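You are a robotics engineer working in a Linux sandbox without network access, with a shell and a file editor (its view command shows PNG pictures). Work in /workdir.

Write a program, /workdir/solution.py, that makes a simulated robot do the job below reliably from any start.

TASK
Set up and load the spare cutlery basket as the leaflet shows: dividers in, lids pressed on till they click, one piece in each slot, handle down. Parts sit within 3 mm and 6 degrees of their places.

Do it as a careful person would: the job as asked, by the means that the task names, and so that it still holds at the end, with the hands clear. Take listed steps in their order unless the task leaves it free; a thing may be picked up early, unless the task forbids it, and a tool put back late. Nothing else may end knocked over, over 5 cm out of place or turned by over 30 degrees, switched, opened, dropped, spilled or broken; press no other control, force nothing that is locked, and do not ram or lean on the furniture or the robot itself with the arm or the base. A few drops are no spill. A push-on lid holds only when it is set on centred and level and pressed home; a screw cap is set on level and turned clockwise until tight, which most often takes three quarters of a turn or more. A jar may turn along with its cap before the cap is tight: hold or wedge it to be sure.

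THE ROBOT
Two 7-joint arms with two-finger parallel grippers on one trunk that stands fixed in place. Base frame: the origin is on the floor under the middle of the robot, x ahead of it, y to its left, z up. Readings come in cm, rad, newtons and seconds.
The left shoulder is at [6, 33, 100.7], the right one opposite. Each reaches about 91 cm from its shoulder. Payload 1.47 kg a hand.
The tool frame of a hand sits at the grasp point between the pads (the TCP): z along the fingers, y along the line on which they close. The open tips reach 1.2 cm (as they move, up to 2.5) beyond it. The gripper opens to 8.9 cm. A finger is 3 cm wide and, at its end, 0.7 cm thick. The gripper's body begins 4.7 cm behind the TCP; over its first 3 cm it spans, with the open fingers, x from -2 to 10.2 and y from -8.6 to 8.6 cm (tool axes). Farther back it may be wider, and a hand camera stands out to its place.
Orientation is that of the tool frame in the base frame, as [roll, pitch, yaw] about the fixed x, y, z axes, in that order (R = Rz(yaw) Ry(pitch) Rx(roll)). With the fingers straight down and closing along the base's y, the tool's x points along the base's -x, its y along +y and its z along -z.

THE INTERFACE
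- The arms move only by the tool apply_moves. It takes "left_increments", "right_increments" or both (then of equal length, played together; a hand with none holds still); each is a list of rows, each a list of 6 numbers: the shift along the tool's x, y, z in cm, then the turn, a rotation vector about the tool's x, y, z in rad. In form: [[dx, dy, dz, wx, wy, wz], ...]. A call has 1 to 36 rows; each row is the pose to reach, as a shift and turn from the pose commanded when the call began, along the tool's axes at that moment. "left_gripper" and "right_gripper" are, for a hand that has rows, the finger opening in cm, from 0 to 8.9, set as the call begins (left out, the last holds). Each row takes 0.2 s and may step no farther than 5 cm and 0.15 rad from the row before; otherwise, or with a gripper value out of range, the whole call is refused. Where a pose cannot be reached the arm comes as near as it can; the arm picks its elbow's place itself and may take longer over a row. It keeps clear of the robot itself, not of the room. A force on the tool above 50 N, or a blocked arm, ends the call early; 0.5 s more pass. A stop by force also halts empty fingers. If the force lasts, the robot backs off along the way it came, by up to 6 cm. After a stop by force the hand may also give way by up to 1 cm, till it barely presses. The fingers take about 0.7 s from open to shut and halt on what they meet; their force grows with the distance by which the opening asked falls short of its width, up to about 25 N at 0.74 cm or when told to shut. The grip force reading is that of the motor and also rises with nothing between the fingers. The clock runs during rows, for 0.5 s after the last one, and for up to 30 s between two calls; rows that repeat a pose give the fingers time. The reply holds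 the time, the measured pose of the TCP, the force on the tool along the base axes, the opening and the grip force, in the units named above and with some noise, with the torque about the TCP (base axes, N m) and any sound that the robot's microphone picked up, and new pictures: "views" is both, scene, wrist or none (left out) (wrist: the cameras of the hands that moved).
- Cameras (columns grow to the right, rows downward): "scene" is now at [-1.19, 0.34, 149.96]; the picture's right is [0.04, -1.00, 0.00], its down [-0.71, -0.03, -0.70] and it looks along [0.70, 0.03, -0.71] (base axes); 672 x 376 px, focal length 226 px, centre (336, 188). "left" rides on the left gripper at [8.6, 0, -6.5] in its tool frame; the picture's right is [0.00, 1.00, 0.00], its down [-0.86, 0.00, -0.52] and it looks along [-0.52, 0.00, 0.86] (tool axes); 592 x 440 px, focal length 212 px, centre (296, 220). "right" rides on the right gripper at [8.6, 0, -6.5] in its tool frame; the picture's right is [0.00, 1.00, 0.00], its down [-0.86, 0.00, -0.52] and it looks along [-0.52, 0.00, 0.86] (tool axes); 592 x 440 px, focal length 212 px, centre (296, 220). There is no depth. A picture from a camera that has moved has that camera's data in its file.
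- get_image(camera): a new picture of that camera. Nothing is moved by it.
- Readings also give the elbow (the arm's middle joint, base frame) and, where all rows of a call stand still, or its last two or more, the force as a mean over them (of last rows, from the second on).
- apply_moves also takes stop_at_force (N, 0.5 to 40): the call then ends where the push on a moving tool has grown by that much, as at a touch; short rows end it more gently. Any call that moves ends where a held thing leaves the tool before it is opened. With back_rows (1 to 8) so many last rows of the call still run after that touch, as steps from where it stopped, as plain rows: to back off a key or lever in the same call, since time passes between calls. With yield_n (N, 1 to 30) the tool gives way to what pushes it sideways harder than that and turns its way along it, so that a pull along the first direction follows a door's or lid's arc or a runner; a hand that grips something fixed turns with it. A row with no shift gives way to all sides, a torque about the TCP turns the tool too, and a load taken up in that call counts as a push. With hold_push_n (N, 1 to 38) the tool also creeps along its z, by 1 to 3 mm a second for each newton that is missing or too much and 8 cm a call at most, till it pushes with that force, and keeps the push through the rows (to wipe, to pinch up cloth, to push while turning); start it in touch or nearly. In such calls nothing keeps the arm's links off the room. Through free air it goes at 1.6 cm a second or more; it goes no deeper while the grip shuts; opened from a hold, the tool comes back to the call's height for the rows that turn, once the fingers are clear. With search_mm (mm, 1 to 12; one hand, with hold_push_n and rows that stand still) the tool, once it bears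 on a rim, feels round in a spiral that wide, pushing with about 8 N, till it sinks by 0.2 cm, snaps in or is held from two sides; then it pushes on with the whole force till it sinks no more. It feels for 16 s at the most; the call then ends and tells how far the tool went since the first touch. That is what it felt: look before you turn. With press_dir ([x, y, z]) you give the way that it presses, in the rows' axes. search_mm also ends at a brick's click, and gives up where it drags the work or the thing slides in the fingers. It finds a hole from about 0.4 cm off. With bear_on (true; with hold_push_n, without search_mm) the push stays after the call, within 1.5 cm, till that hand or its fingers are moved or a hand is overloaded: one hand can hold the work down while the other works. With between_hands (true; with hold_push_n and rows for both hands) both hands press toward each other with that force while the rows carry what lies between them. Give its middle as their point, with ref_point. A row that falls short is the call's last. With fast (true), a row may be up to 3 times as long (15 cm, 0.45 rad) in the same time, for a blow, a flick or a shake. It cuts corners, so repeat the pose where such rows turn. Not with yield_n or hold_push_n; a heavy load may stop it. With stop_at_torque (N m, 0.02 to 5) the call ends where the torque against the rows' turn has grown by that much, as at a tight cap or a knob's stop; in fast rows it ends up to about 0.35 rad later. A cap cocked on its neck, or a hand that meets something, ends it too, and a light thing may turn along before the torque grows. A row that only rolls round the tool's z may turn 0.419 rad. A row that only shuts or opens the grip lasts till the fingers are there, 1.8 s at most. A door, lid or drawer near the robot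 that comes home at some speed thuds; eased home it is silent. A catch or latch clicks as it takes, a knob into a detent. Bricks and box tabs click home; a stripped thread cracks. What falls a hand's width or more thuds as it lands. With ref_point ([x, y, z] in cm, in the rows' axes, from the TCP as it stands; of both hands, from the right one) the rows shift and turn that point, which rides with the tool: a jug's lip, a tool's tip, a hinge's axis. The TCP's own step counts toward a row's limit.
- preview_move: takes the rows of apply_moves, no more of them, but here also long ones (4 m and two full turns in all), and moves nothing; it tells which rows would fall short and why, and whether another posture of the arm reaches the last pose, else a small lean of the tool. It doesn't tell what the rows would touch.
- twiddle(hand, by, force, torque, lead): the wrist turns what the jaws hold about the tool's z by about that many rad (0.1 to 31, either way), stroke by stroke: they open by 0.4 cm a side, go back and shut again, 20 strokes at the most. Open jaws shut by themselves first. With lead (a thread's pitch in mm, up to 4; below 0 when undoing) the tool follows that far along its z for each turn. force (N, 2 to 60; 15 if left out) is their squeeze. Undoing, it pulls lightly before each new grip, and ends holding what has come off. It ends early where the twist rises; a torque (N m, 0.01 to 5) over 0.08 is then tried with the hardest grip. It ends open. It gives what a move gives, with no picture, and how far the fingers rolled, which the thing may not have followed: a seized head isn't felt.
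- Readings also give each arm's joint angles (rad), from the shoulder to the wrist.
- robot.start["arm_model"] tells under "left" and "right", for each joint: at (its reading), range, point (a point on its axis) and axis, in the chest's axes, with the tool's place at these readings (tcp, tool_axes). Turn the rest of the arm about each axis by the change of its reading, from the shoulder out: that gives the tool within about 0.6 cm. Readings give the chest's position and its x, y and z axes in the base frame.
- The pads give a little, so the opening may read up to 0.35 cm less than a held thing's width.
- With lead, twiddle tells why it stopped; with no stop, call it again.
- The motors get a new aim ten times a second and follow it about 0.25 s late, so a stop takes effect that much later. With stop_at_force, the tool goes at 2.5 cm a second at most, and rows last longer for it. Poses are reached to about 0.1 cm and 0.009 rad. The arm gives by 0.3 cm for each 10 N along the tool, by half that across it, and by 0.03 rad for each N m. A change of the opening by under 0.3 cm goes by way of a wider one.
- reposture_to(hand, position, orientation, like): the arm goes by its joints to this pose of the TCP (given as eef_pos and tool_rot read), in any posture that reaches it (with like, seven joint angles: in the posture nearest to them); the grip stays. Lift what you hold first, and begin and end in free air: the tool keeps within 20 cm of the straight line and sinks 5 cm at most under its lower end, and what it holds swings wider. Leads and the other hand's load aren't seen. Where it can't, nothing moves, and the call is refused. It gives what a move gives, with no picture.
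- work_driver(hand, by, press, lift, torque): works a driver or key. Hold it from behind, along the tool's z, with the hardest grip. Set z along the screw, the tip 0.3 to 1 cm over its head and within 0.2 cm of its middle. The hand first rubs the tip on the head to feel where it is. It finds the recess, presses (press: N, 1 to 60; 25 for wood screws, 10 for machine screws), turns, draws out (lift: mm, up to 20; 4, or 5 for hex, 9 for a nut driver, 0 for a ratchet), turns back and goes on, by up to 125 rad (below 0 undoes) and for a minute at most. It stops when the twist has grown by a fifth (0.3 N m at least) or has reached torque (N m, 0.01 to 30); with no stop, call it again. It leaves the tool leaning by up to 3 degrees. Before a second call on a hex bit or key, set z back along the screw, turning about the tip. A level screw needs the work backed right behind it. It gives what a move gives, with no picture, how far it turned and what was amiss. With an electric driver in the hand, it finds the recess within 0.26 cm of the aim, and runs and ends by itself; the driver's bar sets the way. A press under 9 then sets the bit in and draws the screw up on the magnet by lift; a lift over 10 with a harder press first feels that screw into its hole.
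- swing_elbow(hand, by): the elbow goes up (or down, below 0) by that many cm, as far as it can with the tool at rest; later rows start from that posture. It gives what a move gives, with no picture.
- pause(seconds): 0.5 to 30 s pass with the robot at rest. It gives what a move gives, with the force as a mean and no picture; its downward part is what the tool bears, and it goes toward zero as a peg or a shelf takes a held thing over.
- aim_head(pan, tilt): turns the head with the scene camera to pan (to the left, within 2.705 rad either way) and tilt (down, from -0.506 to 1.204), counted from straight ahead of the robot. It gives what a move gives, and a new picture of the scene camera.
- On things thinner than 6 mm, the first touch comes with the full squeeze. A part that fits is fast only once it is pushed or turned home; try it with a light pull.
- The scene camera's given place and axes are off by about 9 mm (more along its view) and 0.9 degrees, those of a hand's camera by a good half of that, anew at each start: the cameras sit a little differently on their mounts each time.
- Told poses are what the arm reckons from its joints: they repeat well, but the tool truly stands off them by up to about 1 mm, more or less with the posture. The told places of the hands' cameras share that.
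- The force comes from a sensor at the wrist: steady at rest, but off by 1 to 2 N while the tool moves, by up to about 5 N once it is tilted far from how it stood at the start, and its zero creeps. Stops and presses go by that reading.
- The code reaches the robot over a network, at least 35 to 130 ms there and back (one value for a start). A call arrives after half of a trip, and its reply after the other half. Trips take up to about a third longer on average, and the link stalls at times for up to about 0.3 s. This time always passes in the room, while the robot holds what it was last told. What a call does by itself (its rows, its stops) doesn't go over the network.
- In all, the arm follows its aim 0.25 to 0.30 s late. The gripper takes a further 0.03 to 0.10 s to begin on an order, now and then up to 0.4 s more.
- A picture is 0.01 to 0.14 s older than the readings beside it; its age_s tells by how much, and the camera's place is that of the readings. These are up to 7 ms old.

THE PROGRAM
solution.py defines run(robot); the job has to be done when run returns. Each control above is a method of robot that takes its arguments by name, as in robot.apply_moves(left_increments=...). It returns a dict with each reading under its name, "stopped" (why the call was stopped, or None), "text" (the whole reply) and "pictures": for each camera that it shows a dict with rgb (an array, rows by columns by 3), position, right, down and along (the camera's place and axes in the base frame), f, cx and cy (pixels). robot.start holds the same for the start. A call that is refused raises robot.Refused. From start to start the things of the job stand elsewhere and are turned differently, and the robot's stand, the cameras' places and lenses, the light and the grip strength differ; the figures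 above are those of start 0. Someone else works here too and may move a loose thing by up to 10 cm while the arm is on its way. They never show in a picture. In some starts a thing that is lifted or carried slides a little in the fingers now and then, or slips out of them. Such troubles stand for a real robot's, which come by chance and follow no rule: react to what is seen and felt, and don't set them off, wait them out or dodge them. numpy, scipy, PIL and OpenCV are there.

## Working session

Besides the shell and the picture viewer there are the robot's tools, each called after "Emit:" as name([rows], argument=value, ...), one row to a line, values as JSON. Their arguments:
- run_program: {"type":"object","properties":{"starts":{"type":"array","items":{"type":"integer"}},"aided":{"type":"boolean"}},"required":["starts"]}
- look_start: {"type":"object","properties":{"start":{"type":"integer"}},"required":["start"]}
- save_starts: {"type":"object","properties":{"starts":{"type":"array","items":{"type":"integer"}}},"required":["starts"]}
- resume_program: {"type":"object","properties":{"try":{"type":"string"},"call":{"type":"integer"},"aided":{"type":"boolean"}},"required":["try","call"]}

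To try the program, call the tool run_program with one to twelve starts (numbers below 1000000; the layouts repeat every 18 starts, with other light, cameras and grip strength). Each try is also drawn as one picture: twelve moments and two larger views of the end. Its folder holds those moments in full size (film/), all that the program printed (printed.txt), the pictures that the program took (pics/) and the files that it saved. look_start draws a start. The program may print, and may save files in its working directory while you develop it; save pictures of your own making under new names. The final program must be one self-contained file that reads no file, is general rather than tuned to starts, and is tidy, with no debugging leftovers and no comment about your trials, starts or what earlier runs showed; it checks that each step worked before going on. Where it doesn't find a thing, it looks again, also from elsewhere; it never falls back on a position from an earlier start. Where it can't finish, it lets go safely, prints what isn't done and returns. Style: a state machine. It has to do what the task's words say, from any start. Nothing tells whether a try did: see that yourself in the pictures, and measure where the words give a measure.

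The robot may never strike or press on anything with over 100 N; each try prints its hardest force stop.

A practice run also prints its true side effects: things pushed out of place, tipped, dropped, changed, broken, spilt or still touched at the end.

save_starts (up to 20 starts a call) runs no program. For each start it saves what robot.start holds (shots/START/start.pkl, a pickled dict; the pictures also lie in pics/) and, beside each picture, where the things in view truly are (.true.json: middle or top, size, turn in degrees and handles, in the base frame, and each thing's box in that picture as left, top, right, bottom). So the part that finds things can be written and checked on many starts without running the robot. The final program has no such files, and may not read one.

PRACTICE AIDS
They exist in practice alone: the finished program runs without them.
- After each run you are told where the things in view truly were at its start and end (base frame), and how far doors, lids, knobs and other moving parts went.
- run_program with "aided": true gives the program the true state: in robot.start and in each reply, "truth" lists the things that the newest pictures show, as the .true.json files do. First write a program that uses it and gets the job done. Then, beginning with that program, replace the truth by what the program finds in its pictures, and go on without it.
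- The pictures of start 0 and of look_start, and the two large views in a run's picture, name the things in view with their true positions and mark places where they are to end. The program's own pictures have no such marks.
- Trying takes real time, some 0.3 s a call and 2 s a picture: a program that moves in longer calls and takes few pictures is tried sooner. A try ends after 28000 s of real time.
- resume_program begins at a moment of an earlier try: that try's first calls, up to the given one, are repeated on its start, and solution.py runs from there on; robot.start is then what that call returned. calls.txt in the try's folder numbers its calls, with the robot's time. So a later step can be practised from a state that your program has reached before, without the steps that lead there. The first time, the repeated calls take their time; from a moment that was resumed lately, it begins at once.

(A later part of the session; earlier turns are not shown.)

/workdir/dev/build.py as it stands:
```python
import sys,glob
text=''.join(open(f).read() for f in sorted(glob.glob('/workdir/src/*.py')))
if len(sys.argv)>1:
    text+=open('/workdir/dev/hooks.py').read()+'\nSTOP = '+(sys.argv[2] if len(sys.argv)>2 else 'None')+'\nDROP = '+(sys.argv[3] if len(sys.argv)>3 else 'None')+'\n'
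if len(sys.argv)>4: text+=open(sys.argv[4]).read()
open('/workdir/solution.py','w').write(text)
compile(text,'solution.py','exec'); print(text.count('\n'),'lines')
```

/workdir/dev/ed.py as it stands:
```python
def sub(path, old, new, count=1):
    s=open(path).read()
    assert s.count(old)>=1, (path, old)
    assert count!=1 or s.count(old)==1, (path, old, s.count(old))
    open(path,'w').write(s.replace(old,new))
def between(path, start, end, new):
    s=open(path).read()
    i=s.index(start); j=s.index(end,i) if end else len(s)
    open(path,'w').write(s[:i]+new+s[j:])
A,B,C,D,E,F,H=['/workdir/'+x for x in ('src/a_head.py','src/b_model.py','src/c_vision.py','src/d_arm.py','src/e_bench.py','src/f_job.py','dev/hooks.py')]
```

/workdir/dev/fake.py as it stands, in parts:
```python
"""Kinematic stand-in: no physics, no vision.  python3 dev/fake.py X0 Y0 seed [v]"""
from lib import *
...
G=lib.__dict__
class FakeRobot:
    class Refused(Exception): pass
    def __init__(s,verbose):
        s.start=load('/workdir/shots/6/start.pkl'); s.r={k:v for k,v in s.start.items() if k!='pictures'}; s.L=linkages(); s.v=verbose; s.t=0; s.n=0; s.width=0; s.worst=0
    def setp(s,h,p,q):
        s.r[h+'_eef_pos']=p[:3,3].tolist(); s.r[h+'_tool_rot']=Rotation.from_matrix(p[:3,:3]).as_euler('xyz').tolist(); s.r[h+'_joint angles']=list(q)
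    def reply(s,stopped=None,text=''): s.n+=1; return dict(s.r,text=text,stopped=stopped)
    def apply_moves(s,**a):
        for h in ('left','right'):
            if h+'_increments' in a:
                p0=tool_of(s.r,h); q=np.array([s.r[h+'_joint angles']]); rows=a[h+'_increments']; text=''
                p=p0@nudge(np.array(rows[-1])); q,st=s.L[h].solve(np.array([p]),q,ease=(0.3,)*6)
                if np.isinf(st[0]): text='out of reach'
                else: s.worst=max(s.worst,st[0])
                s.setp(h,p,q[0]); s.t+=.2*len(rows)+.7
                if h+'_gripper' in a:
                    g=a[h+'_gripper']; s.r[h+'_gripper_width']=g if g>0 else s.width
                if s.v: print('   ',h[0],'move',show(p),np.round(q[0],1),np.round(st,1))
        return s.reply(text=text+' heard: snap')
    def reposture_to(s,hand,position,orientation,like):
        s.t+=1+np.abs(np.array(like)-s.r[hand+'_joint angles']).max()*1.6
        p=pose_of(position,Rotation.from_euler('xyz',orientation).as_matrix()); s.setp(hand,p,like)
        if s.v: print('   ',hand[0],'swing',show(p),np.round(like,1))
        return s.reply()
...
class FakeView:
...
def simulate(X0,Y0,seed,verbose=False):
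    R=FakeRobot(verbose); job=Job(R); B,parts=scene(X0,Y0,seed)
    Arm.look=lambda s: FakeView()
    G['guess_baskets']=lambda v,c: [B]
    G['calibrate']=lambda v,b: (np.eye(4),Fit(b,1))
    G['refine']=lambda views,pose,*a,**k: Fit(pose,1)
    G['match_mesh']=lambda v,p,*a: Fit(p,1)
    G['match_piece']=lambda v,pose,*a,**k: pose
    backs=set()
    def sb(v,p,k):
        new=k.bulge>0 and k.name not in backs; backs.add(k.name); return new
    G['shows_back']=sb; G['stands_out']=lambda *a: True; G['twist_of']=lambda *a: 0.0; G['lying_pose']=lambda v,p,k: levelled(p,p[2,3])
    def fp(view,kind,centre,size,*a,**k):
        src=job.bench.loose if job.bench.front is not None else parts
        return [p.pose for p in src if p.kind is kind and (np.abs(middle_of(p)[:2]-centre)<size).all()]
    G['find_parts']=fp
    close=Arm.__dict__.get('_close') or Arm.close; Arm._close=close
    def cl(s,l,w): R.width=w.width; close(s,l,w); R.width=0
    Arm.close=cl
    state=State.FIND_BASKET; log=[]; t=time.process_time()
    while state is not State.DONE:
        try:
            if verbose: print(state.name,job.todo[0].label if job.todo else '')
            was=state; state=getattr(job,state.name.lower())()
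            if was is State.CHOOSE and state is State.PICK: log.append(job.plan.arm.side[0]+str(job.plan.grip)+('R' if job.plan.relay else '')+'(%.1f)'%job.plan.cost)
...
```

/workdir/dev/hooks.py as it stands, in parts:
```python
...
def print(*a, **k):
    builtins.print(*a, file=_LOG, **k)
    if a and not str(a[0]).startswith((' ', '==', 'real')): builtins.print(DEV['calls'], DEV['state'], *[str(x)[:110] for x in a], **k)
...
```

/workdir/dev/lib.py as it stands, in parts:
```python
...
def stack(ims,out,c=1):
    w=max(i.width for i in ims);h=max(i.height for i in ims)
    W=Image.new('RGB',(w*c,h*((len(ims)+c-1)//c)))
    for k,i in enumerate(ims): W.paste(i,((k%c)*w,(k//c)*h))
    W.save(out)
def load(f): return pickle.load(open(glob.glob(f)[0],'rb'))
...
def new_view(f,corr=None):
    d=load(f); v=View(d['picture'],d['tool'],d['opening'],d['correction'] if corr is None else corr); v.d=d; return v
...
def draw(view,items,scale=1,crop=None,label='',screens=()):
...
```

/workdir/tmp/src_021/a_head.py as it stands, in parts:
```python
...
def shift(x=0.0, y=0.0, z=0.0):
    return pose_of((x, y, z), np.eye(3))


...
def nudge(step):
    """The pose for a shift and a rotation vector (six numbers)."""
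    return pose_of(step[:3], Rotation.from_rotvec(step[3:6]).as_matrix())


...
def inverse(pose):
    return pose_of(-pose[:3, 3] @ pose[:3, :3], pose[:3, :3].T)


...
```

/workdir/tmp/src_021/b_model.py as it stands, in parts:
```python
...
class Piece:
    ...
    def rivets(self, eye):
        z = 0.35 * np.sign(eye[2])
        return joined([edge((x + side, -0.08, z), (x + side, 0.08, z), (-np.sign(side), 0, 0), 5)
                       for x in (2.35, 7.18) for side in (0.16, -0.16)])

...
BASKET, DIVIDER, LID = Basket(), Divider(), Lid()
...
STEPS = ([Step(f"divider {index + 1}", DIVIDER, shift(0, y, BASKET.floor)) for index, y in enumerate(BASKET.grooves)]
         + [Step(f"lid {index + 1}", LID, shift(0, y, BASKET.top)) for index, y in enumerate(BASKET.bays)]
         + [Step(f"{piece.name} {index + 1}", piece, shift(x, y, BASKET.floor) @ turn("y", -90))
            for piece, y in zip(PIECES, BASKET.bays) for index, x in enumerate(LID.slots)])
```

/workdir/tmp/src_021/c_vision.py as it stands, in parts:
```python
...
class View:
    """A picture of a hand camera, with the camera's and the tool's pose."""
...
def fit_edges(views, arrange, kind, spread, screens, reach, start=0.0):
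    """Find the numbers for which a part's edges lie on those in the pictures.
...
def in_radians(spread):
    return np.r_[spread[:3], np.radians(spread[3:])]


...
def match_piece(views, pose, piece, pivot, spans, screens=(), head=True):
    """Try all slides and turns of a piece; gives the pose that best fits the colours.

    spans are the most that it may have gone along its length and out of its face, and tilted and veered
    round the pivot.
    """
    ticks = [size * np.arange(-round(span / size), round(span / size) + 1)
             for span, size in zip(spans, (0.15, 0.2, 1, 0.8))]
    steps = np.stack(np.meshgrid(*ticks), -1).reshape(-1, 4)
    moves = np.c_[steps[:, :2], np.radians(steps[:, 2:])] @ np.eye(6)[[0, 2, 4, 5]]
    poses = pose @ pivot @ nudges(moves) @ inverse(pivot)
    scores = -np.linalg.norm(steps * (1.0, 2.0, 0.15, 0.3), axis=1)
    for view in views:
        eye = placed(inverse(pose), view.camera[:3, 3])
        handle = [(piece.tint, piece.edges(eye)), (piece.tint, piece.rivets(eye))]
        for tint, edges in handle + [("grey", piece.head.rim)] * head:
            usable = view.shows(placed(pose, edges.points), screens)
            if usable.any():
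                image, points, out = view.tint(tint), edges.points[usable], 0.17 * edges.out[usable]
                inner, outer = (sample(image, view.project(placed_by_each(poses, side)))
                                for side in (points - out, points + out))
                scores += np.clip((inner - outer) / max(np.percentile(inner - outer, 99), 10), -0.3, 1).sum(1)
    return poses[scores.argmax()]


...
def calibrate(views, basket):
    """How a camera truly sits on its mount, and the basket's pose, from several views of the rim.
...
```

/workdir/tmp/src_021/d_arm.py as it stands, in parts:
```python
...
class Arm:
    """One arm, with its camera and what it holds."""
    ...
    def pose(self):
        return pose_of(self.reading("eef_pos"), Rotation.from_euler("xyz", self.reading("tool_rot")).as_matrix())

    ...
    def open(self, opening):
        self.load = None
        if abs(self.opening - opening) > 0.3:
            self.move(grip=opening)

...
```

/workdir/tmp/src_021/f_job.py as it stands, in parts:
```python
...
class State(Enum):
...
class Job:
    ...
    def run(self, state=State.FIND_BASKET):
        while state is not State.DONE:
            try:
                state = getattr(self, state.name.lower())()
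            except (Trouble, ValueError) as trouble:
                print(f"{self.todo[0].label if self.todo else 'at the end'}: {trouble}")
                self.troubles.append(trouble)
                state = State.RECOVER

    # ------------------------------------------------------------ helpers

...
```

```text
    for tint, edges in handle + [("grey", piece.head.rim)] * head:
                                ~~~~~~~~~~~~~~~~~~~~~~~~~~~^~~~~~
TypeError: can't multiply sequence by non-int of type 'numpy.bool'

start 79: the program crashed; ended at 540 s after 246 calls; force stops 0; side effects: cb dinner fork0 is still touched; picture: runs/021_start79/film.png
truly, at the start (base frame, cm): basket divider middle [53.0, -0.3, 78.4], turned -90.0 degrees; basket divider middle [53.0, -5.5, 78.4], turned -90.0 degrees; basket divider middle [53.0, -10.7, 78.4], turned -90.0 degrees; dinner fork middle [68.3, 36.0, 76.2], turned -90.0 degrees; dinner fork middle [68.3, 31.6, 76.2], turned -90.0 degrees; dinner fork middle [68.3, 27.2, 76.2], turned -90.0 degrees; soup spoon middle [68.0, 22.4, 76.1], turned -90.0 degrees; soup spoon middle [68.0, 17.3, 76.1], turned -90.0 degrees; soup spoon middle [68.0, 12.2, 76.1], turned -90.0 degrees; cake fork middle [66.1, -23.8, 76.2], turned -90.0 degrees; cake fork middle [66.1, -28.2, 76.2], turned -90.0 degrees; cake fork middle [66.1, -32.6, 76.2], turned -90.0 degrees; coffee spoon middle [65.9, -37.1, 76.2], turned -90.0 degrees; coffee spoon middle [65.9, -41.5, 76.2], turned -90.0 degrees; coffee spoon middle [65.9, -45.9, 76.2], turned -90.0 degrees; slotted lid middle [62.9, 48.4, 75.1], turned -127.0 degrees
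truly, at the end (base frame, cm): basket divider middle [69.4, -1.5, 78.8], turned -90.0 degrees; basket divider middle [69.4, -7.5, 78.8], turned -90.0 degrees; basket divider middle [69.4, -13.5, 78.8], turned -90.0 degrees; dinner fork middle [53.0, -18.4, 81.7], turned 180.0 degrees; dinner fork middle [68.3, 31.6, 76.2], turned -90.0 degrees; dinner fork middle [68.3, 27.2, 76.2], turned -90.0 degrees; soup spoon middle [68.0, 22.4, 76.1], turned -90.0 degrees; soup spoon middle [68.0, 17.3, 76.1], turned -90.0 degrees; soup spoon middle [68.0, 12.2, 76.1], turned -90.0 degrees; cake fork middle [66.1, -23.8, 76.2], turned -90.0 degrees; cake fork middle [66.1, -28.2, 76.2], turned -90.0 degrees; cake fork middle [66.1, -32.6, 76.2], turned -90.0 degrees; coffee spoon middle [65.9, -37.1, 76.2], turned -90.0 degrees; coffee spoon middle [65.9, -41.5, 76.2], turned -90.0 degrees; slotted lid middle [69.3, 1.5, 83.7], turned -90.0 degrees; slotted lid middle [69.3, -4.5, 83.7], turned -90.0 degrees
82 insert_divider divider 3: the part slipped out of the fingers
Traceback (most recent call last):
  File "solution.py", line 2185, in run
    job.run(state)
    ~~~~~~~^^^^^^^
  File "solution.py", line 1555, in run
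    state = getattr(self, state.name.lower())()
  File "solution.py", line 2154, in wrapped
    out = method(self)
  File "solution.py", line 1811, in hand_over
    self.sight_offer(giver, taker)
    ~~~~~~~~~~~~~~~~^^^^^^^^^^^^^^
  File "solution.py", line 1835, in sight_offer
    giver.match_load(views, (1.5, 0.6, 24, 0), hands, head=against_mat)
    ~~~~~~~~~~~~~~~~^^^^^^^^^^^^^^^^^^^^^^^^^^^^^^^^^^^^^^^^^^^^^^^^^^^
  File "solution.py", line 1139, in match_load
    pose = match_piece(views, self.pose @ self.load.pose, self.load.kind, self.pads(), spans, screens, head)
  File "solution.py", line 2110, in match_piece
    out = _match(views, pose, piece, pivot, *a, **k); d = step_between(pose @ pivot, out @ pivot)
  File "solution.py", line 666, in match_piece
    for tint, edges in handle + [("grey", piece.head.rim)] * head:
                                ~~~~~~~~~~~~~~~~~~~~~~~~~~~^~~~~~
TypeError: can't multiply sequence by non-int of type 'numpy.bool'

start 80: the program crashed; ended at 410 s after 201 calls; force stops 0; side effects: cb dinner fork0 is still touched; picture: runs/021_start80/film.png
truly, at the start (base frame, cm): basket divider middle [48.0, -10.3, 78.4], turned -90.0 degrees; basket divider middle [48.0, -15.5, 78.4], turned -90.0 degrees; basket divider middle [48.0, -20.7, 78.4], turned -90.0 degrees; dinner fork middle [63.3, 26.0, 76.2], turned -90.0 degrees; dinner fork middle [63.3, 21.6, 76.2], turned -90.0 degrees; dinner fork middle [63.3, 17.2, 76.2], turned -90.0 degrees; soup spoon middle [63.0, 12.4, 76.1], turned -90.0 degrees; soup spoon middle [63.0, 7.3, 76.1], turned -90.0 degrees; soup spoon middle [63.0, 2.2, 76.1], turned -90.0 degrees; cake fork middle [61.1, -33.8, 76.2], turned -90.0 degrees; cake fork middle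 [61.1, -38.2, 76.2], turned -90.0 degrees; cake fork middle [61.1, -42.6, 76.2], turned -90.0 degrees; coffee spoon middle [60.9, -47.1, 76.2], turned -90.0 degrees; coffee spoon middle [60.9, -51.5, 76.2], turned -90.0 degrees; coffee spoon middle [60.9, -55.9, 76.2], turned -90.0 degrees; slotted lid middle [48.3, 28.3, 75.9], turned 174.0 degrees
truly, at the end (base frame, cm): basket divider middle [64.4, -11.0, 78.8], turned -90.0 degrees; basket divider middle [64.4, -17.0, 78.8], turned -90.0 degrees; basket divider middle [64.4, -23.0, 78.8], turned -90.0 degrees; dinner fork middle [47.9, -28.3, 81.6], turned 180.0 degrees; dinner fork middle [63.3, 21.6, 76.2], turned -90.0 degrees; dinner fork middle [63.3, 17.2, 76.2], turned -90.0 degrees; soup spoon middle [63.0, 12.4, 76.1], turned -90.0 degrees; soup spoon middle [63.0, 7.3, 76.1], turned -90.0 degrees; soup spoon middle [63.0, 2.2, 76.1], turned -90.0 degrees; cake fork middle [61.1, -33.8, 76.2], turned -90.0 degrees; cake fork middle [61.1, -38.2, 76.2], turned -90.0 degrees; cake fork middle [61.1, -42.6, 76.2], turned -90.0 degrees; coffee spoon middle [60.9, -47.1, 76.2], turned -90.0 degrees; coffee spoon middle [60.9, -51.5, 76.2], turned -90.0 degrees; slotted lid middle [64.3, -8.1, 83.7], turned 90.0 degrees; slotted lid middle [64.3, -14.1, 83.7], turned -90.0 degrees
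Traceback (most recent call last):
  File "solution.py", line 2185, in run
    job.run(state)
    ~~~~~~~^^^^^^^
  File "solution.py", line 1555, in run
    state = getattr(self, state.name.lower())()
  File "solution.py", line 2154, in wrapped
    out = method(self)
  File "solution.py", line 1811, in hand_over
    self.sight_offer(giver, taker)
    ~~~~~~~~~~~~~~~~^^^^^^^^^^^^^^
  File "solution.py", line 1835, in sight_offer
    giver.match_load(views, (1.5, 0.6, 24, 0), hands, head=against_mat)
    ~~~~~~~~~~~~~~~~^^^^^^^^^^^^^^^^^^^^^^^^^^^^^^^^^^^^^^^^^^^^^^^^^^^
  File "solution.py", line 1139, in match_load
    pose = match_piece(views, self.pose @ self.load.pose, self.load.kind, self.pads(), spans, screens, head)
  File "solution.py", line 2110, in match_piece
    out = _match(views, pose, piece, pivot, *a, **k); d = step_between(pose @ pivot, out @ pivot)
  File "solution.py", line 666, in match_piece
    for tint, edges in handle + [("grey", piece.head.rim)] * head:
                                ~~~~~~~~~~~~~~~~~~~~~~~~~~~^~~~~~
TypeError: can't multiply sequence by non-int of type 'numpy.bool'

start 81: the program crashed; ended at 413 s after 202 calls; force stops 0; side effects: cb dinner fork0 is still touched; picture: runs/021_start81/film.png
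truly, at the start (base frame, cm): basket divider middle [58.0, 4.7, 78.4], turned -90.0 degrees; basket divider middle [58.0, -0.5, 78.4], turned -90.0 degrees; basket divider middle [58.0, -5.7, 78.4], turned -90.0 degrees; dinner fork middle [73.3, 41.0, 76.2], turned -90.0 degrees; dinner fork middle [73.3, 36.6, 76.2], turned -90.0 degrees; dinner fork middle [73.3, 32.2, 76.2], turned -90.0 degrees; soup spoon middle [73.0, 27.4, 76.1], turned -90.0 degrees; soup spoon middle [73.0, 22.3, 76.1], turned -90.0 degrees; soup spoon middle [73.0, 17.2, 76.1], turned -90.0 degrees; cake fork middle [71.1, -18.8, 76.2], turned -90.0 degrees; cake fork middle [71.1, -23.2, 76.2], turned -90.0 degrees; cake fork middle [71.1, -27.6, 76.2], turned -90.0 degrees; coffee spoon middle [70.9, -32.1, 76.2], turned -90.0 degrees; coffee spoon middle [70.9, -36.5, 76.2], turned -90.0 degrees; coffee spoon middle [70.9, -40.9, 76.2], turned -90.0 degrees; slotted lid middle [54.6, 43.3, 75.9], turned 130.0 degrees
truly, at the end (base frame, cm): basket divider middle [74.5, 3.7, 78.8], turned -90.0 degrees; basket divider middle [74.5, -2.3, 78.8], turned -90.0 degrees; basket divider middle [74.5, -8.3, 78.8], turned -90.0 degrees; dinner fork middle [58.1, -13.2, 81.7], turned 180.0 degrees; dinner fork middle [73.3, 36.6, 76.2], turned -90.0 degrees; dinner fork middle [73.3, 32.2, 76.2], turned -90.0 degrees; soup spoon middle [73.0, 27.4, 76.1], turned -90.0 degrees; soup spoon middle [73.0, 22.3, 76.1], turned -90.0 degrees; soup spoon middle [73.0, 17.2, 76.1], turned -90.0 degrees; cake fork middle [71.1, -18.8, 76.2], turned -90.0 degrees; cake fork middle [71.1, -23.2, 76.2], turned -90.0 degrees; cake fork middle [71.1, -27.6, 76.2], turned -90.0 degrees; coffee spoon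 middle [70.9, -32.1, 76.2], turned -90.0 degrees; coffee spoon middle [70.9, -36.5, 76.2], turned -90.0 degrees; coffee spoon middle [70.9, -40.9, 76.2], turned -90.0 degrees; slotted lid middle [74.4, 6.7, 83.7], turned 90.0 degrees
Traceback (most recent call last):
  File "solution.py", line 2185, in run
    job.run(state)
    ~~~~~~~^^^^^^^
  File "solution.py", line 1555, in run
    state = getattr(self, state.name.lower())()
  File "solution.py", line 2154, in wrapped
    out = method(self)
  File "solution.py", line 1811, in hand_over
    self.sight_offer(giver, taker)
    ~~~~~~~~~~~~~~~~^^^^^^^^^^^^^^
  File "solution.py", line 1835, in sight_offer
    giver.match_load(views, (1.5, 0.6, 24, 0), hands, head=against_mat)
    ~~~~~~~~~~~~~~~~^^^^^^^^^^^^^^^^^^^^^^^^^^^^^^^^^^^^^^^^^^^^^^^^^^^
  File "solution.py", line 1139, in match_load
    pose = match_piece(views, self.pose @ self.load.pose, self.load.kind, self.pads(), spans, screens, head)
  File "solution.py", line 2110, in match_piece
    out = _match(views, pose, piece, pivot, *a, **k); d = step_between(pose @ pivot, out @ pivot)
  File "solution.py", line 666, in match_piece
    for tint, edges in handle + [("grey", piece.head.rim)] * head:
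                                ~~~~~~~~~~~~~~~~~~~~~~~~~~~^~~~~~
TypeError: can't multiply sequence by non-int of type 'numpy.bool'

start 82: the program crashed; ended at 449 s after 226 calls; force stops 0; side effects: cb dinner fork0 is still touched; picture: runs/021_start82/film.png
truly, at the start (base frame, cm): basket divider middle [48.0, -5.3, 78.4], turned -90.0 degrees; basket divider middle [48.0, -10.5, 78.4], turned -90.0 degrees; basket divider middle [48.0, -15.7, 78.4], turned -90.0 degrees; dinner fork middle [63.3, 31.0, 76.2], turned -90.0 degrees; dinner fork middle [63.3, 26.6, 76.2], turned -90.0 degrees; dinner fork middle [63.3, 22.2, 76.2], turned -90.0 degrees; soup spoon middle [63.0, 17.4, 76.1], turned -90.0 degrees; soup spoon middle [63.0, 12.3, 76.1], turned -90.0 degrees; soup spoon middle [63.0, 7.2, 76.1], turned -90.0 degrees; cake fork middle [61.1, -28.8, 76.2], turned -90.0 degrees; cake fork middle [61.1, -33.2, 76.2], turned -90.0 degrees; cake fork middle [61.1, -37.6, 76.2], turned -90.0 degrees; coffee spoon middle [60.9, -42.1, 76.2], turned -90.0 degrees; coffee spoon middle [60.9, -46.5, 76.2], turned -90.0 degrees; coffee spoon middle [60.9, -50.9, 76.2], turned -90.0 degrees; slotted lid middle [45.5, 25.0, 75.9], turned 3.0 degrees
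truly, at the end (base frame, cm): basket divider middle [64.4, -6.4, 78.8], turned -90.0 degrees; basket divider middle [64.5, -12.4, 78.8], turned -90.0 degrees; basket divider middle [64.4, -18.4, 78.8], turned -90.0 degrees; dinner fork middle [48.0, -23.1, 82.0], turned 179.0 degrees; dinner fork middle [63.3, 26.6, 76.2], turned -90.0 degrees; dinner fork middle [63.3, 22.2, 76.2], turned -90.0 degrees; soup spoon middle [63.0, 17.4, 76.1], turned -90.0 degrees; soup spoon middle [63.0, 12.3, 76.1], turned -90.0 degrees; soup spoon middle [63.0, 7.2, 76.1], turned -90.0 degrees; cake fork middle [61.1, -28.8, 76.2], turned -90.0 degrees; cake fork middle [61.1, -33.2, 76.2], turned -90.0 degrees; cake fork middle [61.1, -37.6, 76.2], turned -90.0 degrees; coffee spoon middle [60.9, -42.1, 76.2], turned -90.0 degrees; coffee spoon middle [60.9, -46.5, 76.2], turned -90.0 degrees; slotted lid middle [64.4, -3.4, 83.7], turned -90.0 degrees; slotted lid middle [64.4, -9.4, 83.7], turned -90.0 degrees
13 calibrate divider 1: the right camera's pictures of the basket do not agree
26 calibrate divider 1: the right camera's pictures of the basket do not agree
Traceback (most recent call last):
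  File "solution.py", line 2185, in run
    job.run(state)
    ~~~~~~~^^^^^^^
  File "solution.py", line 1555, in run
    state = getattr(self, state.name.lower())()
  File "solution.py", line 2154, in wrapped
    out = method(self)
  File "solution.py", line 1811, in hand_over
    self.sight_offer(giver, taker)
    ~~~~~~~~~~~~~~~~^^^^^^^^^^^^^^
  File "solution.py", line 1835, in sight_offer
    giver.match_load(views, (1.5, 0.6, 24, 0), hands, head=against_mat)
    ~~~~~~~~~~~~~~~~^^^^^^^^^^^^^^^^^^^^^^^^^^^^^^^^^^^^^^^^^^^^^^^^^^^
  File "solution.py", line 1139, in match_load
    pose = match_piece(views, self.pose @ self.load.pose, self.load.kind, self.pads(), spans, screens, head)
  File "solution.py", line 2110, in match_piece
    out = _match(views, pose, piece, pivot, *a, **k); d = step_between(pose @ pivot, out @ pivot)
  File "solution.py", line 666, in match_piece
    for tint, edges in handle + [("grey", piece.head.rim)] * head:
                                ~~~~~~~~~~~~~~~~~~~~~~~~~~~^~~~~~
TypeError: can't multiply sequence by non-int of type 'numpy.bool'

start 83: the program crashed; ended at 441 s after 221 calls; force stops 0; side effects: cb dinner fork0 is still touched; picture: runs/021_start83/film.png
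truly, at the start (base frame, cm): basket divider middle [48.0, -5.3, 78.4], turned -90.0 degrees; basket divider middle [48.0, -10.5, 78.4], turned -90.0 degrees; basket divider middle [48.0, -15.7, 78.4], turned -90.0 degrees; dinner fork middle [63.3, 31.0, 76.2], turned -90.0 degrees; dinner fork middle [63.3, 26.6, 76.2], turned -90.0 degrees; dinner fork middle [63.3, 22.2, 76.2], turned -90.0 degrees; soup spoon middle [63.0, 17.4, 76.1], turned -90.0 degrees; soup spoon middle [63.0, 12.3, 76.1], turned -90.0 degrees; soup spoon middle [63.0, 7.2, 76.1], turned -90.0 degrees; cake fork middle [61.1, -28.8, 76.2], turned -90.0 degrees; cake fork middle [61.1, -33.2, 76.2], turned -90.0 degrees; cake fork middle [61.1, -37.6, 76.2], turned -90.0 degrees; coffee spoon middle [60.9, -42.1, 76.2], turned -90.0 degrees; coffee spoon middle [60.9, -46.5, 76.2], turned -90.0 degrees; coffee spoon middle [60.9, -50.9, 76.2], turned -90.0 degrees; slotted lid middle [44.2, 27.2, 75.9], turned 46.0 degrees
truly, at the end (base frame, cm): basket divider middle [64.5, -6.6, 78.8], turned -90.0 degrees; basket divider middle [64.5, -12.5, 78.8], turned -90.0 degrees; basket divider middle [64.5, -18.6, 78.8], turned -90.0 degrees; dinner fork middle [47.9, -23.1, 81.7], turned 180.0 degrees; dinner fork middle [63.3, 26.6, 76.2], turned -90.0 degrees; dinner fork middle [63.3, 22.2, 76.2], turned -90.0 degrees; soup spoon middle [63.0, 17.4, 76.1], turned -90.0 degrees; soup spoon middle [63.0, 12.3, 76.1], turned -90.0 degrees; soup spoon middle [63.0, 7.2, 76.1], turned -90.0 degrees; cake fork middle [61.1, -28.8, 76.2], turned -90.0 degrees; cake fork middle [61.1, -33.2, 76.2], turned -90.0 degrees; cake fork middle [61.1, -37.6, 76.2], turned -90.0 degrees; coffee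 spoon middle [60.9, -42.1, 76.2], turned -90.0 degrees; coffee spoon middle [60.9, -46.5, 76.2], turned -90.0 degrees; slotted lid middle [64.4, -3.5, 83.7], turned -90.0 degrees; slotted lid middle [64.4, -9.5, 83.7], turned 90.0 degrees
162 press_lid lid 3: the left arm was stopped: stopped in row 3 (left hand): the held thing left the tool; the commanded pos
Traceback (most recent call last):
  File "solution.py", line 2185, in run
    job.run(state)
    ~~~~~~~^^^^^^^
  File "solution.py", line 1555, in run
    state = getattr(self, state.name.lower())()
  File "solution.py", line 2154, in wrapped
    out = method(self)
  File "solution.py", line 1811, in hand_over
    self.sight_offer(giver, taker)
    ~~~~~~~~~~~~~~~~^^^^^^^^^^^^^^
  File "solution.py", line 1835, in sight_offer
    giver.match_load(views, (1.5, 0.6, 24, 0), hands, head=against_mat)
    ~~~~~~~~~~~~~~~~^^^^^^^^^^^^^^^^^^^^^^^^^^^^^^^^^^^^^^^^^^^^^^^^^^^
  File "solution.py", line 1139, in match_load
    pose = match_piece(views, self.pose @ self.load.pose, self.load.kind, self.pads(), spans, screens, head)
  File "solution.py", line 2110, in match_piece
    out = _match(views, pose, piece, pivot, *a, **k); d = step_between(pose @ pivot, out @ pivot)
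  File "solution.py", line 666, in match_piece
    for tint, edges in handle + [("grey", piece.head.rim)] * head:
                                ~~~~~~~~~~~~~~~~~~~~~~~~~~~^~~~~~
TypeError: can't multiply sequence by non-int of type 'numpy.bool'
```

```bash
cd /workdir && export OMP_NUM_THREADS=1 && cat > tmp/e32.py <<'EOF'
import sys; sys.path.insert(0,'dev')
from ed import *
sub(C,'''        handle = [(piece.tint, piece.edges(eye)), (piece.tint, piece.rivets(eye))]
        for tint, edges in handle + [("grey", piece.head.rim)] * head:
''','''        marks = [(piece.tint, piece.edges(eye)), (piece.tint, piece.rivets(eye)), ("grey", piece.head.rim)]
        for tint, edges in marks if head else marks[:2]:
''')
sub(F,'''            except (Trouble, ValueError) as trouble:''','''            except Exception as trouble:''')
sub(F,'''                state = State.RECOVER

''','''                state = State.DONE if state is State.FINISH else State.RECOVER

''')
s=open('dev/fake.py').read()
s=s.replace('''    Arm.look=lambda s: FakeView()
''','''    Arm.look=lambda s: FakeView()
    if REAL:
        d=load('/workdir/runs/021_start74/v*hand_over_l.pkl'); mount=inverse(d['tool'])@new_view('/workdir/runs/021_start74/v*hand_over_l.pkl').told
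        def look(s):
            c=s.pose@mount; return View(dict(d['picture'],position=c[:3,3],right=c[:3,0],down=c[:3,1],along=c[:3,2]),s.pose,s.opening,np.eye(4))
        Arm.look=look
''')
s=s.replace('''    close=Arm.__dict__''','''    if REAL:
        depth=[0]
        for n in REALS:
            def both(*a,n=n,fake=G[n],**k):
                if depth[0]: return REALS[n](*a,**k)
                depth[0]+=1
                try: REALS[n](*a,**k)
                finally: depth[0]-=1
                return fake(*a,**k)
            G[n]=both
    close=Arm.__dict__''')
s=s.replace('''class FakeRobot:''','''REAL=bool(os.environ.get('REAL')); REALS={n:G[n] for n in 'refine match_mesh match_piece shows_back stands_out twist_of lying_pose find_parts'.split()}
class FakeRobot:''')
open('dev/fake.py','w').write(s)
s=open(H).read()
s=s.replace('''        out = method(self)
''','''        try: out = method(self)
        except Trouble: raise
        except Exception: builtins.print(traceback.format_exc()[-500:]); raise
''')
open(H,'w').write(s)
EOF
python3 tmp/e32.py && python3 dev/build.py && cat > tmp/fk3.py <<'EOF'
import sys; sys.path.insert(0,'dev')
import fake, lib
from lib import *
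G=lib.__dict__
G['STEPS']=[s for s in STEPS if s.label in ('divider 1','lid 2', 'lid 3', 'soup spoon 1', 'cake fork 1')]
fake.simulate(53,-0.5,1)
EOF
time REAL=1 python3 tmp/fk3.py; grep -n "calibration" runs/021_start*/log.txt | cut -c1-170
```

```text
2017 lines
The basket is set up and loaded.
(53, -0.5, 1) t 400 calls 164 cpu 42 worst 0.3 l0(3.0) l0(3.1) r0(3.1) l5(5.9) l0(0.4) r0(3.7)
runs/021_start72/log.txt:22:     calibration [ 0.24 -0.44 -0.77 -0.31  0.    0.12] basket [79.09 -7.17 74.8   0.    0.   -0.16] share 0.93 4
runs/021_start72/log.txt:33:     calibration [ 0.46  0.03 -0.33 -0.32  0.03  0.7 ] basket [79.31 -7.23 74.8   0.    0.   -0.24] share 0.88 3
runs/021_start73/log.txt:21:     calibration [-0.27  0.12  0.   -0.13 -0.17 -0.24] basket [69.09 -2.42 74.8  -0.    0.    0.09] share 0.89 4
runs/021_start73/log.txt:32:     calibration [ 0.42  0.12 -0.22  0.21  0.01 -0.05] basket [68.99 -2.41 74.8  -0.    0.    0.01] share 0.95 4
runs/021_start74/log.txt:21:     calibration [ 0.6  -0.03 -0.27  0.09 -0.34 -0.03] basket [64.12  2.64 74.8   0.    0.    0.02] share 0.90 4
runs/021_start74/log.txt:32:     calibration [-0.14 -0.03  0.03 -0.26 -0.05  0.58] basket [64.06  2.45 74.8  -0.    0.    0.03] share 0.94 4
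runs/021_start75/log.txt:22:     calibration [-0.31 -0.07 -0.2   0.16  0.29  0.09] basket [ 64.02 -12.32  74.8   -0.     0.     0.02] share 0.84 4
runs/021_start75/log.txt:33:     calibration [ 0.13  0.31 -1.05 -0.17 -0.01 -0.11] basket [ 64.21 -12.3   74.8   -0.     0.    -0.03] share 0.91 4
runs/021_start76/log.txt:22:     calibration [ 0.23  0.24 -0.36 -0.46 -0.12  0.22] basket [79.11 -7.22 74.8   0.    0.   -0.06] share 0.82 4
runs/021_start76/log.txt:33:     calibration [-0.04 -0.4  -0.4  -0.   -0.25  0.81] basket [79.01 -7.22 74.79  0.    0.   -0.22] share 0.94 3
runs/021_start77/log.txt:21:     calibration [ 0.   -0.42 -1.15  0.24 -0.61  0.04] basket [64.2   2.68 74.79 -0.    0.   -0.07] share 0.87 4
runs/021_start77/log.txt:32:     calibration [ 0.45 -0.25  0.4  -0.16  0.15  0.28] basket [64.04  2.48 74.8  -0.    0.   -0.04] share 0.93 4
runs/021_start78/log.txt:21:     calibration [ 0.17  0.2  -0.08 -0.06  0.13  0.89] basket [59.15 -7.33 74.8   0.   -0.   -0.12] share 0.69 4
runs/021_start78/log.txt:32:     calibration [-0.12  0.29  0.74  0.24 -0.55  0.16] basket [59.07 -7.58 74.8  -0.    0.   -0.08] share 0.89 4
runs/021_start79/log.txt:21:     calibration [-0.03 -0.24  0.25  0.03 -0.35 -0.07] basket [69.09 -7.35 74.8  -0.    0.    0.13] share 0.90 4
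runs/021_start79/log.txt:32:     calibration [-0.6   0.32  0.14 -0.58 -0.21 -0.18] basket [68.96 -7.47 74.8  -0.    0.   -0.02] share 0.89 4
runs/021_start80/log.txt:22:     calibration [-0.24  0.59 -0.2  -0.63 -0.54 -0.13] basket [ 64.06 -17.26  74.8    0.     0.    -0.16] share 0.85 4
runs/021_start80/log.txt:35:     calibration [ 0.11  0.1  -0.14  0.34 -0.15  0.9 ] basket [ 64.09 -17.26  74.8   -0.     0.    -0.04] share 0.90 4
runs/021_start81/log.txt:19:     calibration [-0.15 -0.31 -0.26 -0.31  0.26  0.19] basket [74.18 -2.37 74.8  -0.   -0.   -0.03] share 0.85 4
runs/021_start81/log.txt:30:     calibration [ 0.69  0.29  0.87 -0.2   0.17 -0.33] basket [74.06 -2.28 74.8  -0.    0.   -0.09] share 0.86 4
runs/021_start82/log.txt:22:     calibration [ 0.37  0.63  0.01  0.06 -0.26  0.77] basket [ 64.08 -12.27  74.8   -0.    -0.     0.  ] share 0.39 4
runs/021_start82/log.txt:46:     calibration [ 0.33  0.63  0.01  0.05 -0.22  0.77] basket [ 64.07 -12.25  74.8   -0.    -0.     0.02] share 0.39 4
runs/021_start82/log.txt:72:     calibration [ 0.32  0.53 -0.07 -0.08 -0.14  0.82] basket [ 64.15 -12.3   74.81  -0.     0.    -0.02] share 0.86 4
runs/021_start82/log.txt:83:     calibration [ 0.06 -0.15  0.7   0.31  0.72  0.19] basket [ 64.24 -12.47  74.8   -0.     0.    -0.03] share 0.93 4
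runs/021_start83/log.txt:22:     calibration [-0.12  0.4   0.29  0.47 -0.2  -0.34] basket [ 64.12 -12.41  74.8   -0.     0.     0.11] share 0.83 4
runs/021_start83/log.txt:33:     calibration [-0.62  0.44  0.08  0.14  0.26  0.41] basket [ 64.24 -12.34  74.8   -0.     0.     0.13] share 0.89 4
real	0m42.789s
user	0m42.275s
sys	0m0.664s
```

```bash
cd /workdir && export OMP_NUM_THREADS=1 && ls runs/021_start82/v00[0-4]* && cat > tmp/c1.py <<'EOF'
import sys; sys.path.insert(0,'dev')
from lib import *
import lib
G=lib.__dict__
run=sys.argv[1]; fs=sorted(glob.glob(f'runs/{run}/v*calibrate_{sys.argv[2]}.pkl'))[:4]
views=[new_view(f,np.eye(4)) for f in fs]; basket=views[0].d['basket']
fe=G['fit_edges']
def spy(views,arrange,kind,spread,screens,reach,start=0.0):
    n,s=fe(views,arrange,kind,spread,screens,reach,start); print(len(views),np.round(s,2),np.round(n[:3],2),np.round(np.degrees(n[3:6]),2),np.round(n[6:8],2),np.round(n[12:],2)); return n,s
G['fit_edges']=spy
c,fit=calibrate(views,basket)
G['fit_edges']=fe
ims=[]
for f in fs:
    v=new_view(f,c); ims.append(draw(v,[(fit.pose,BASKET)],1))
stack(ims,'tmp/a.png',2)
EOF
python3 tmp/c1.py 021_start82 r
```

```text
runs/021_start82/v0004_find_basket_r.pkl
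runs/021_start82/v0006_calibrate_r.pkl
runs/021_start82/v0009_calibrate_r.pkl
runs/021_start82/v0011_calibrate_r.pkl
runs/021_start82/v0013_calibrate_r.pkl
runs/021_start82/v0017_find_basket_r.pkl
runs/021_start82/v0019_calibrate_r.pkl
runs/021_start82/v0022_calibrate_r.pkl
runs/021_start82/v0024_calibrate_r.pkl
runs/021_start82/v0026_calibrate_r.pkl
runs/021_start82/v0030_find_basket_r.pkl
runs/021_start82/v0032_calibrate_r.pkl
runs/021_start82/v0035_calibrate_r.pkl
runs/021_start82/v0037_calibrate_r.pkl
runs/021_start82/v0039_calibrate_r.pkl
runs/021_start82/v0043_calibrate_l.pkl
runs/021_start82/v0045_calibrate_l.pkl
runs/021_start82/v0047_calibrate_l.pkl
runs/021_start82/v0049_calibrate_l.pkl
1 [0.99] [ 0.06 -0.12 -0.03] [-0.29 -0.21 -0.05] [-0.12  0.06] [ 0. -0.  0.  0.  0.  0.  0.  0.  0.  0.  0.  0.]
2 [1.   0.98] [ 0.25  0.7  -0.03] [ 0.03 -0.04  0.13] [-0.81 -0.2 ] [-0.    0.01 -0.01  0.01 -0.01  0.01  0.    0.    0.    0.    0.    0.  ]
3 [1.   0.98 0.4 ] [ 0.28  0.75 -0.  ] [ 0.11 -0.07  0.36] [-0.82 -0.25] [ 0.   -0.01 -0.   -0.02 -0.01  0.03  0.03  0.02 -0.    0.    0.    0.  ]
4 [1.   0.98 0.38 0.95] [0.38 0.63 0.01] [ 0.07 -0.26  0.77] [-0.75 -0.2 ] [-0.05  0.07  0.01 -0.01 -0.01  0.07  0.12  0.02  0.   -0.05 -0.08 -0.04]
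1 [0.99] [ 0.06 -0.12 -0.03] [-0.29 -0.21 -0.05] [-0.12  0.06] [ 0. -0.  0. -0. -0. -0. -0. -0. -0. -0. -0. -0.]
2 [1.   0.98] [ 0.25  0.7  -0.03] [ 0.03 -0.04  0.13] [-0.81 -0.2 ] [-0.    0.01 -0.01  0.01 -0.01  0.01 -0.   -0.   -0.   -0.   -0.   -0.  ]
3 [1.   0.98 0.4 ] [ 0.28  0.75 -0.01] [ 0.11 -0.08  0.36] [-0.82 -0.25] [ 0.   -0.01 -0.   -0.02 -0.01  0.03  0.03  0.01 -0.   -0.   -0.   -0.  ]
4 [1.   0.98 0.39 0.95] [0.37 0.63 0.01] [ 0.06 -0.26  0.77] [-0.75 -0.2 ] [-0.05  0.07  0.01 -0.01 -0.01  0.07  0.12  0.02  0.   -0.05 -0.08 -0.04]
1 [0.64] [ 0.41 -0.13 -1.23] [-0.03  0.08 -0.01] [-0.12  0.41] [ 0. -0.  0. -0. -0. -0. -0. -0. -0. -0. -0. -0.]
2 [1.   0.98] [ 0.25  0.7  -0.03] [ 0.03 -0.04  0.13] [-0.81 -0.2 ] [-0.    0.01 -0.01  0.01 -0.01  0.01 -0.   -0.   -0.   -0.   -0.   -0.  ]
3 [1.   0.98 0.4 ] [ 0.28  0.75 -0.  ] [ 0.11 -0.07  0.36] [-0.82 -0.25] [ 0.   -0.01 -0.   -0.02 -0.01  0.03  0.03  0.02 -0.   -0.   -0.   -0.  ]
4 [1.   0.98 0.38 0.95] [0.38 0.63 0.01] [ 0.07 -0.26  0.77] [-0.75 -0.2 ] [-0.05  0.07  0.01 -0.01 -0.01  0.07  0.12  0.02 -0.   -0.05 -0.08 -0.04]
1 [0.99] [ 0.06 -0.12 -0.03] [-0.29 -0.21 -0.05] [-0.12  0.06] [ 0. -0.  0.  0.  0.  0.  0.  0.  0.  0.  0.  0.]
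2 [1.   0.98] [ 0.25  0.7  -0.03] [ 0.03 -0.04  0.13] [-0.81 -0.2 ] [-0.    0.01 -0.01  0.01 -0.01  0.01  0.    0.    0.    0.    0.    0.  ]
3 [1.   0.98 0.4 ] [ 0.28  0.75 -0.01] [ 0.1  -0.07  0.36] [-0.82 -0.24] [ 0.   -0.01 -0.   -0.02 -0.    0.03  0.03  0.01  0.    0.    0.    0.  ]
4 [1.   0.98 0.38 0.95] [0.38 0.63 0.02] [ 0.07 -0.27  0.78] [-0.75 -0.2 ] [-0.05  0.07  0.01 -0.02 -0.02  0.07  0.12  0.02 -0.01 -0.05 -0.08 -0.03]
```

View /workdir/tmp/a.png

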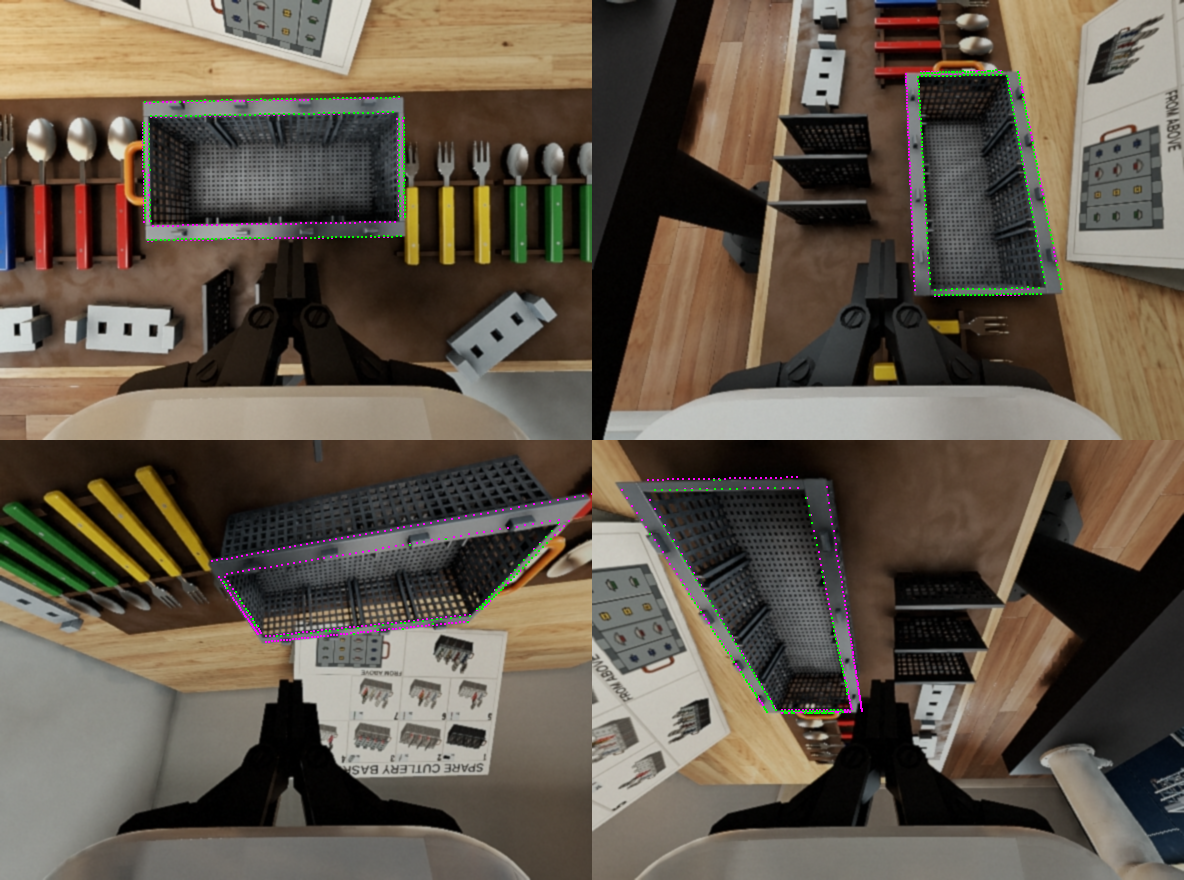

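```bash
cd /workdir && export OMP_NUM_THREADS=1 && grep -H "calibration" runs/01[5-9]_*/log.txt runs/02*/log.txt | awk '{s=$(NF-1); if (s<0.78) print $1, s, $NF}' | cut -c1-60; grep -H "calibration" runs/01[5-9]_*/log.txt runs/02*/log.txt | wc -l
cat > tmp/c2.py <<'EOF'
import sys; sys.path.insert(0,'dev')
from lib import *
def calibrate2(views, basket, variants):
    def arrange(view, numbers):
        astray = shift(*numbers[12:].reshape(-1, 3)[views.index(view)])
        return astray @ view.told @ nudge(numbers), basket @ nudge(numbers[6:])
    spread = np.r_[in_radians((0.7, 0.7, 1.2, 1, 1, 1)), in_radians((0.7, 0.7, 0.02, 0.01, 0.01, 1)),
                   np.full(3 * len(views), 0.07)]
    results = []
    for along,way,r in variants:
        order=views[:2]+views[2:][::way]
        numbers, shares = along * np.eye(len(spread))[2], [0.0]
        for count in range(1, len(views) + 1):
            reach = 18.0 if count == 1 else 10.0 if count<4 else r
            numbers, shares = fit_edges(order[:count], arrange, BASKET, spread, (), reach, numbers)
        results.append(round(float(min(shares)),2))
    return results
import re
for f in sorted(glob.glob('runs/01[5-9]_*/log.txt')+glob.glob('runs/02*/log.txt')):
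    looks=[]
    for l in open(f):
        if l.startswith('  look') and 'calibrate' in l: looks.append(l.split()[1])
        if 'calibration' in l:
            s=float(l.split()[-2]); fs=[os.path.dirname(f)+'/'+x for x in looks]; looks=[]
            if s<0.78 and all(os.path.exists(x) for x in fs):
                views=[new_view(x,np.eye(4)) for x in fs]
                print(f[5:17],s,len(fs),calibrate2(views,views[0].d['basket'],[(0,1,10),(-1.5,1,10),(-3,1,10),(1.5,1,10),(0,-1,10),(-1.5,-1,10),(0,-1,5),(-1.5,-1,5),(1.5,-1,5)]),flush=True)
EOF
timeout 550 python3 tmp/c2.py
```

```text
runs/017_start36/log.txt: 0.73 4
runs/017_start39/log.txt: 0.49 4
runs/017_start39/log.txt: 0.38 4
runs/017_start39/log.txt: 0.53 4
runs/017_start43/log.txt: 0.34 4
runs/017_start43/log.txt: 0.34 4
runs/018_start52/log.txt: 0.69 4
runs/019_start64/log.txt: 0.76 4
runs/019_start68/log.txt: 0.73 4
runs/019_start70/log.txt: 0.49 4
runs/020_start125/log.txt: 0.71 4
runs/021_start78/log.txt: 0.69 4
runs/021_start82/log.txt: 0.39 4
runs/021_start82/log.txt: 0.39 4
115
017_start36/ 0.73 4 [0.73, 0.74, 0.73, 0.73, 0.73, 0.73, 0.72, 0.73, 0.73]
017_start39/ 0.49 4 [0.49, 0.91, 0.91, 0.44, 0.27, 0.91, 0.44, 0.91, 0.46]
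017_start39/ 0.38 4 [0.38, 0.91, 0.91, 0.4, 0.41, 0.91, 0.33, 0.91, 0.37]
017_start39/ 0.53 4 [0.53, 0.89, 0.89, 0.53, 0.36, 0.89, 0.26, 0.9, 0.3]
017_start43/ 0.34 4 [0.34, 0.92, 0.92, 0.4, 0.35, 0.8, 0.37, 0.92, 0.36]
017_start43/ 0.34 4 [0.34, 0.9, 0.9, 0.36, 0.36, 0.84, 0.39, 0.9, 0.4]
018_start52/ 0.69 4 [0.68, 0.69, 0.69, 0.67, 0.67, 0.68, 0.67, 0.67, 0.68]
019_start64/ 0.76 4 [0.76, 0.76, 0.76, 0.76, 0.76, 0.75, 0.76, 0.75, 0.76]
019_start68/ 0.73 4 [0.73, 0.73, 0.72, 0.3, 0.73, 0.73, 0.73, 0.73, 0.24]
019_start70/ 0.49 4 [0.46, 0.47, 0.49, 0.47, 0.77, 0.77, 0.76, 0.76, 0.76]
020_start125 0.71 4 [0.71, 0.7, 0.71, 0.71, 0.71, 0.71, 0.7, 0.71, 0.7]
021_start78/ 0.69 4 [0.69, 0.69, 0.69, 0.69, 0.68, 0.69, 0.7, 0.69, 0.69]
021_start82/ 0.39 4 [0.38, 0.39, 0.38, 0.38, 0.89, 0.88, 0.89, 0.89, 0.89]
021_start82/ 0.39 4 [0.38, 0.39, 0.37, 0.39, 0.87, 0.87, 0.87, 0.86, 0.86]
```

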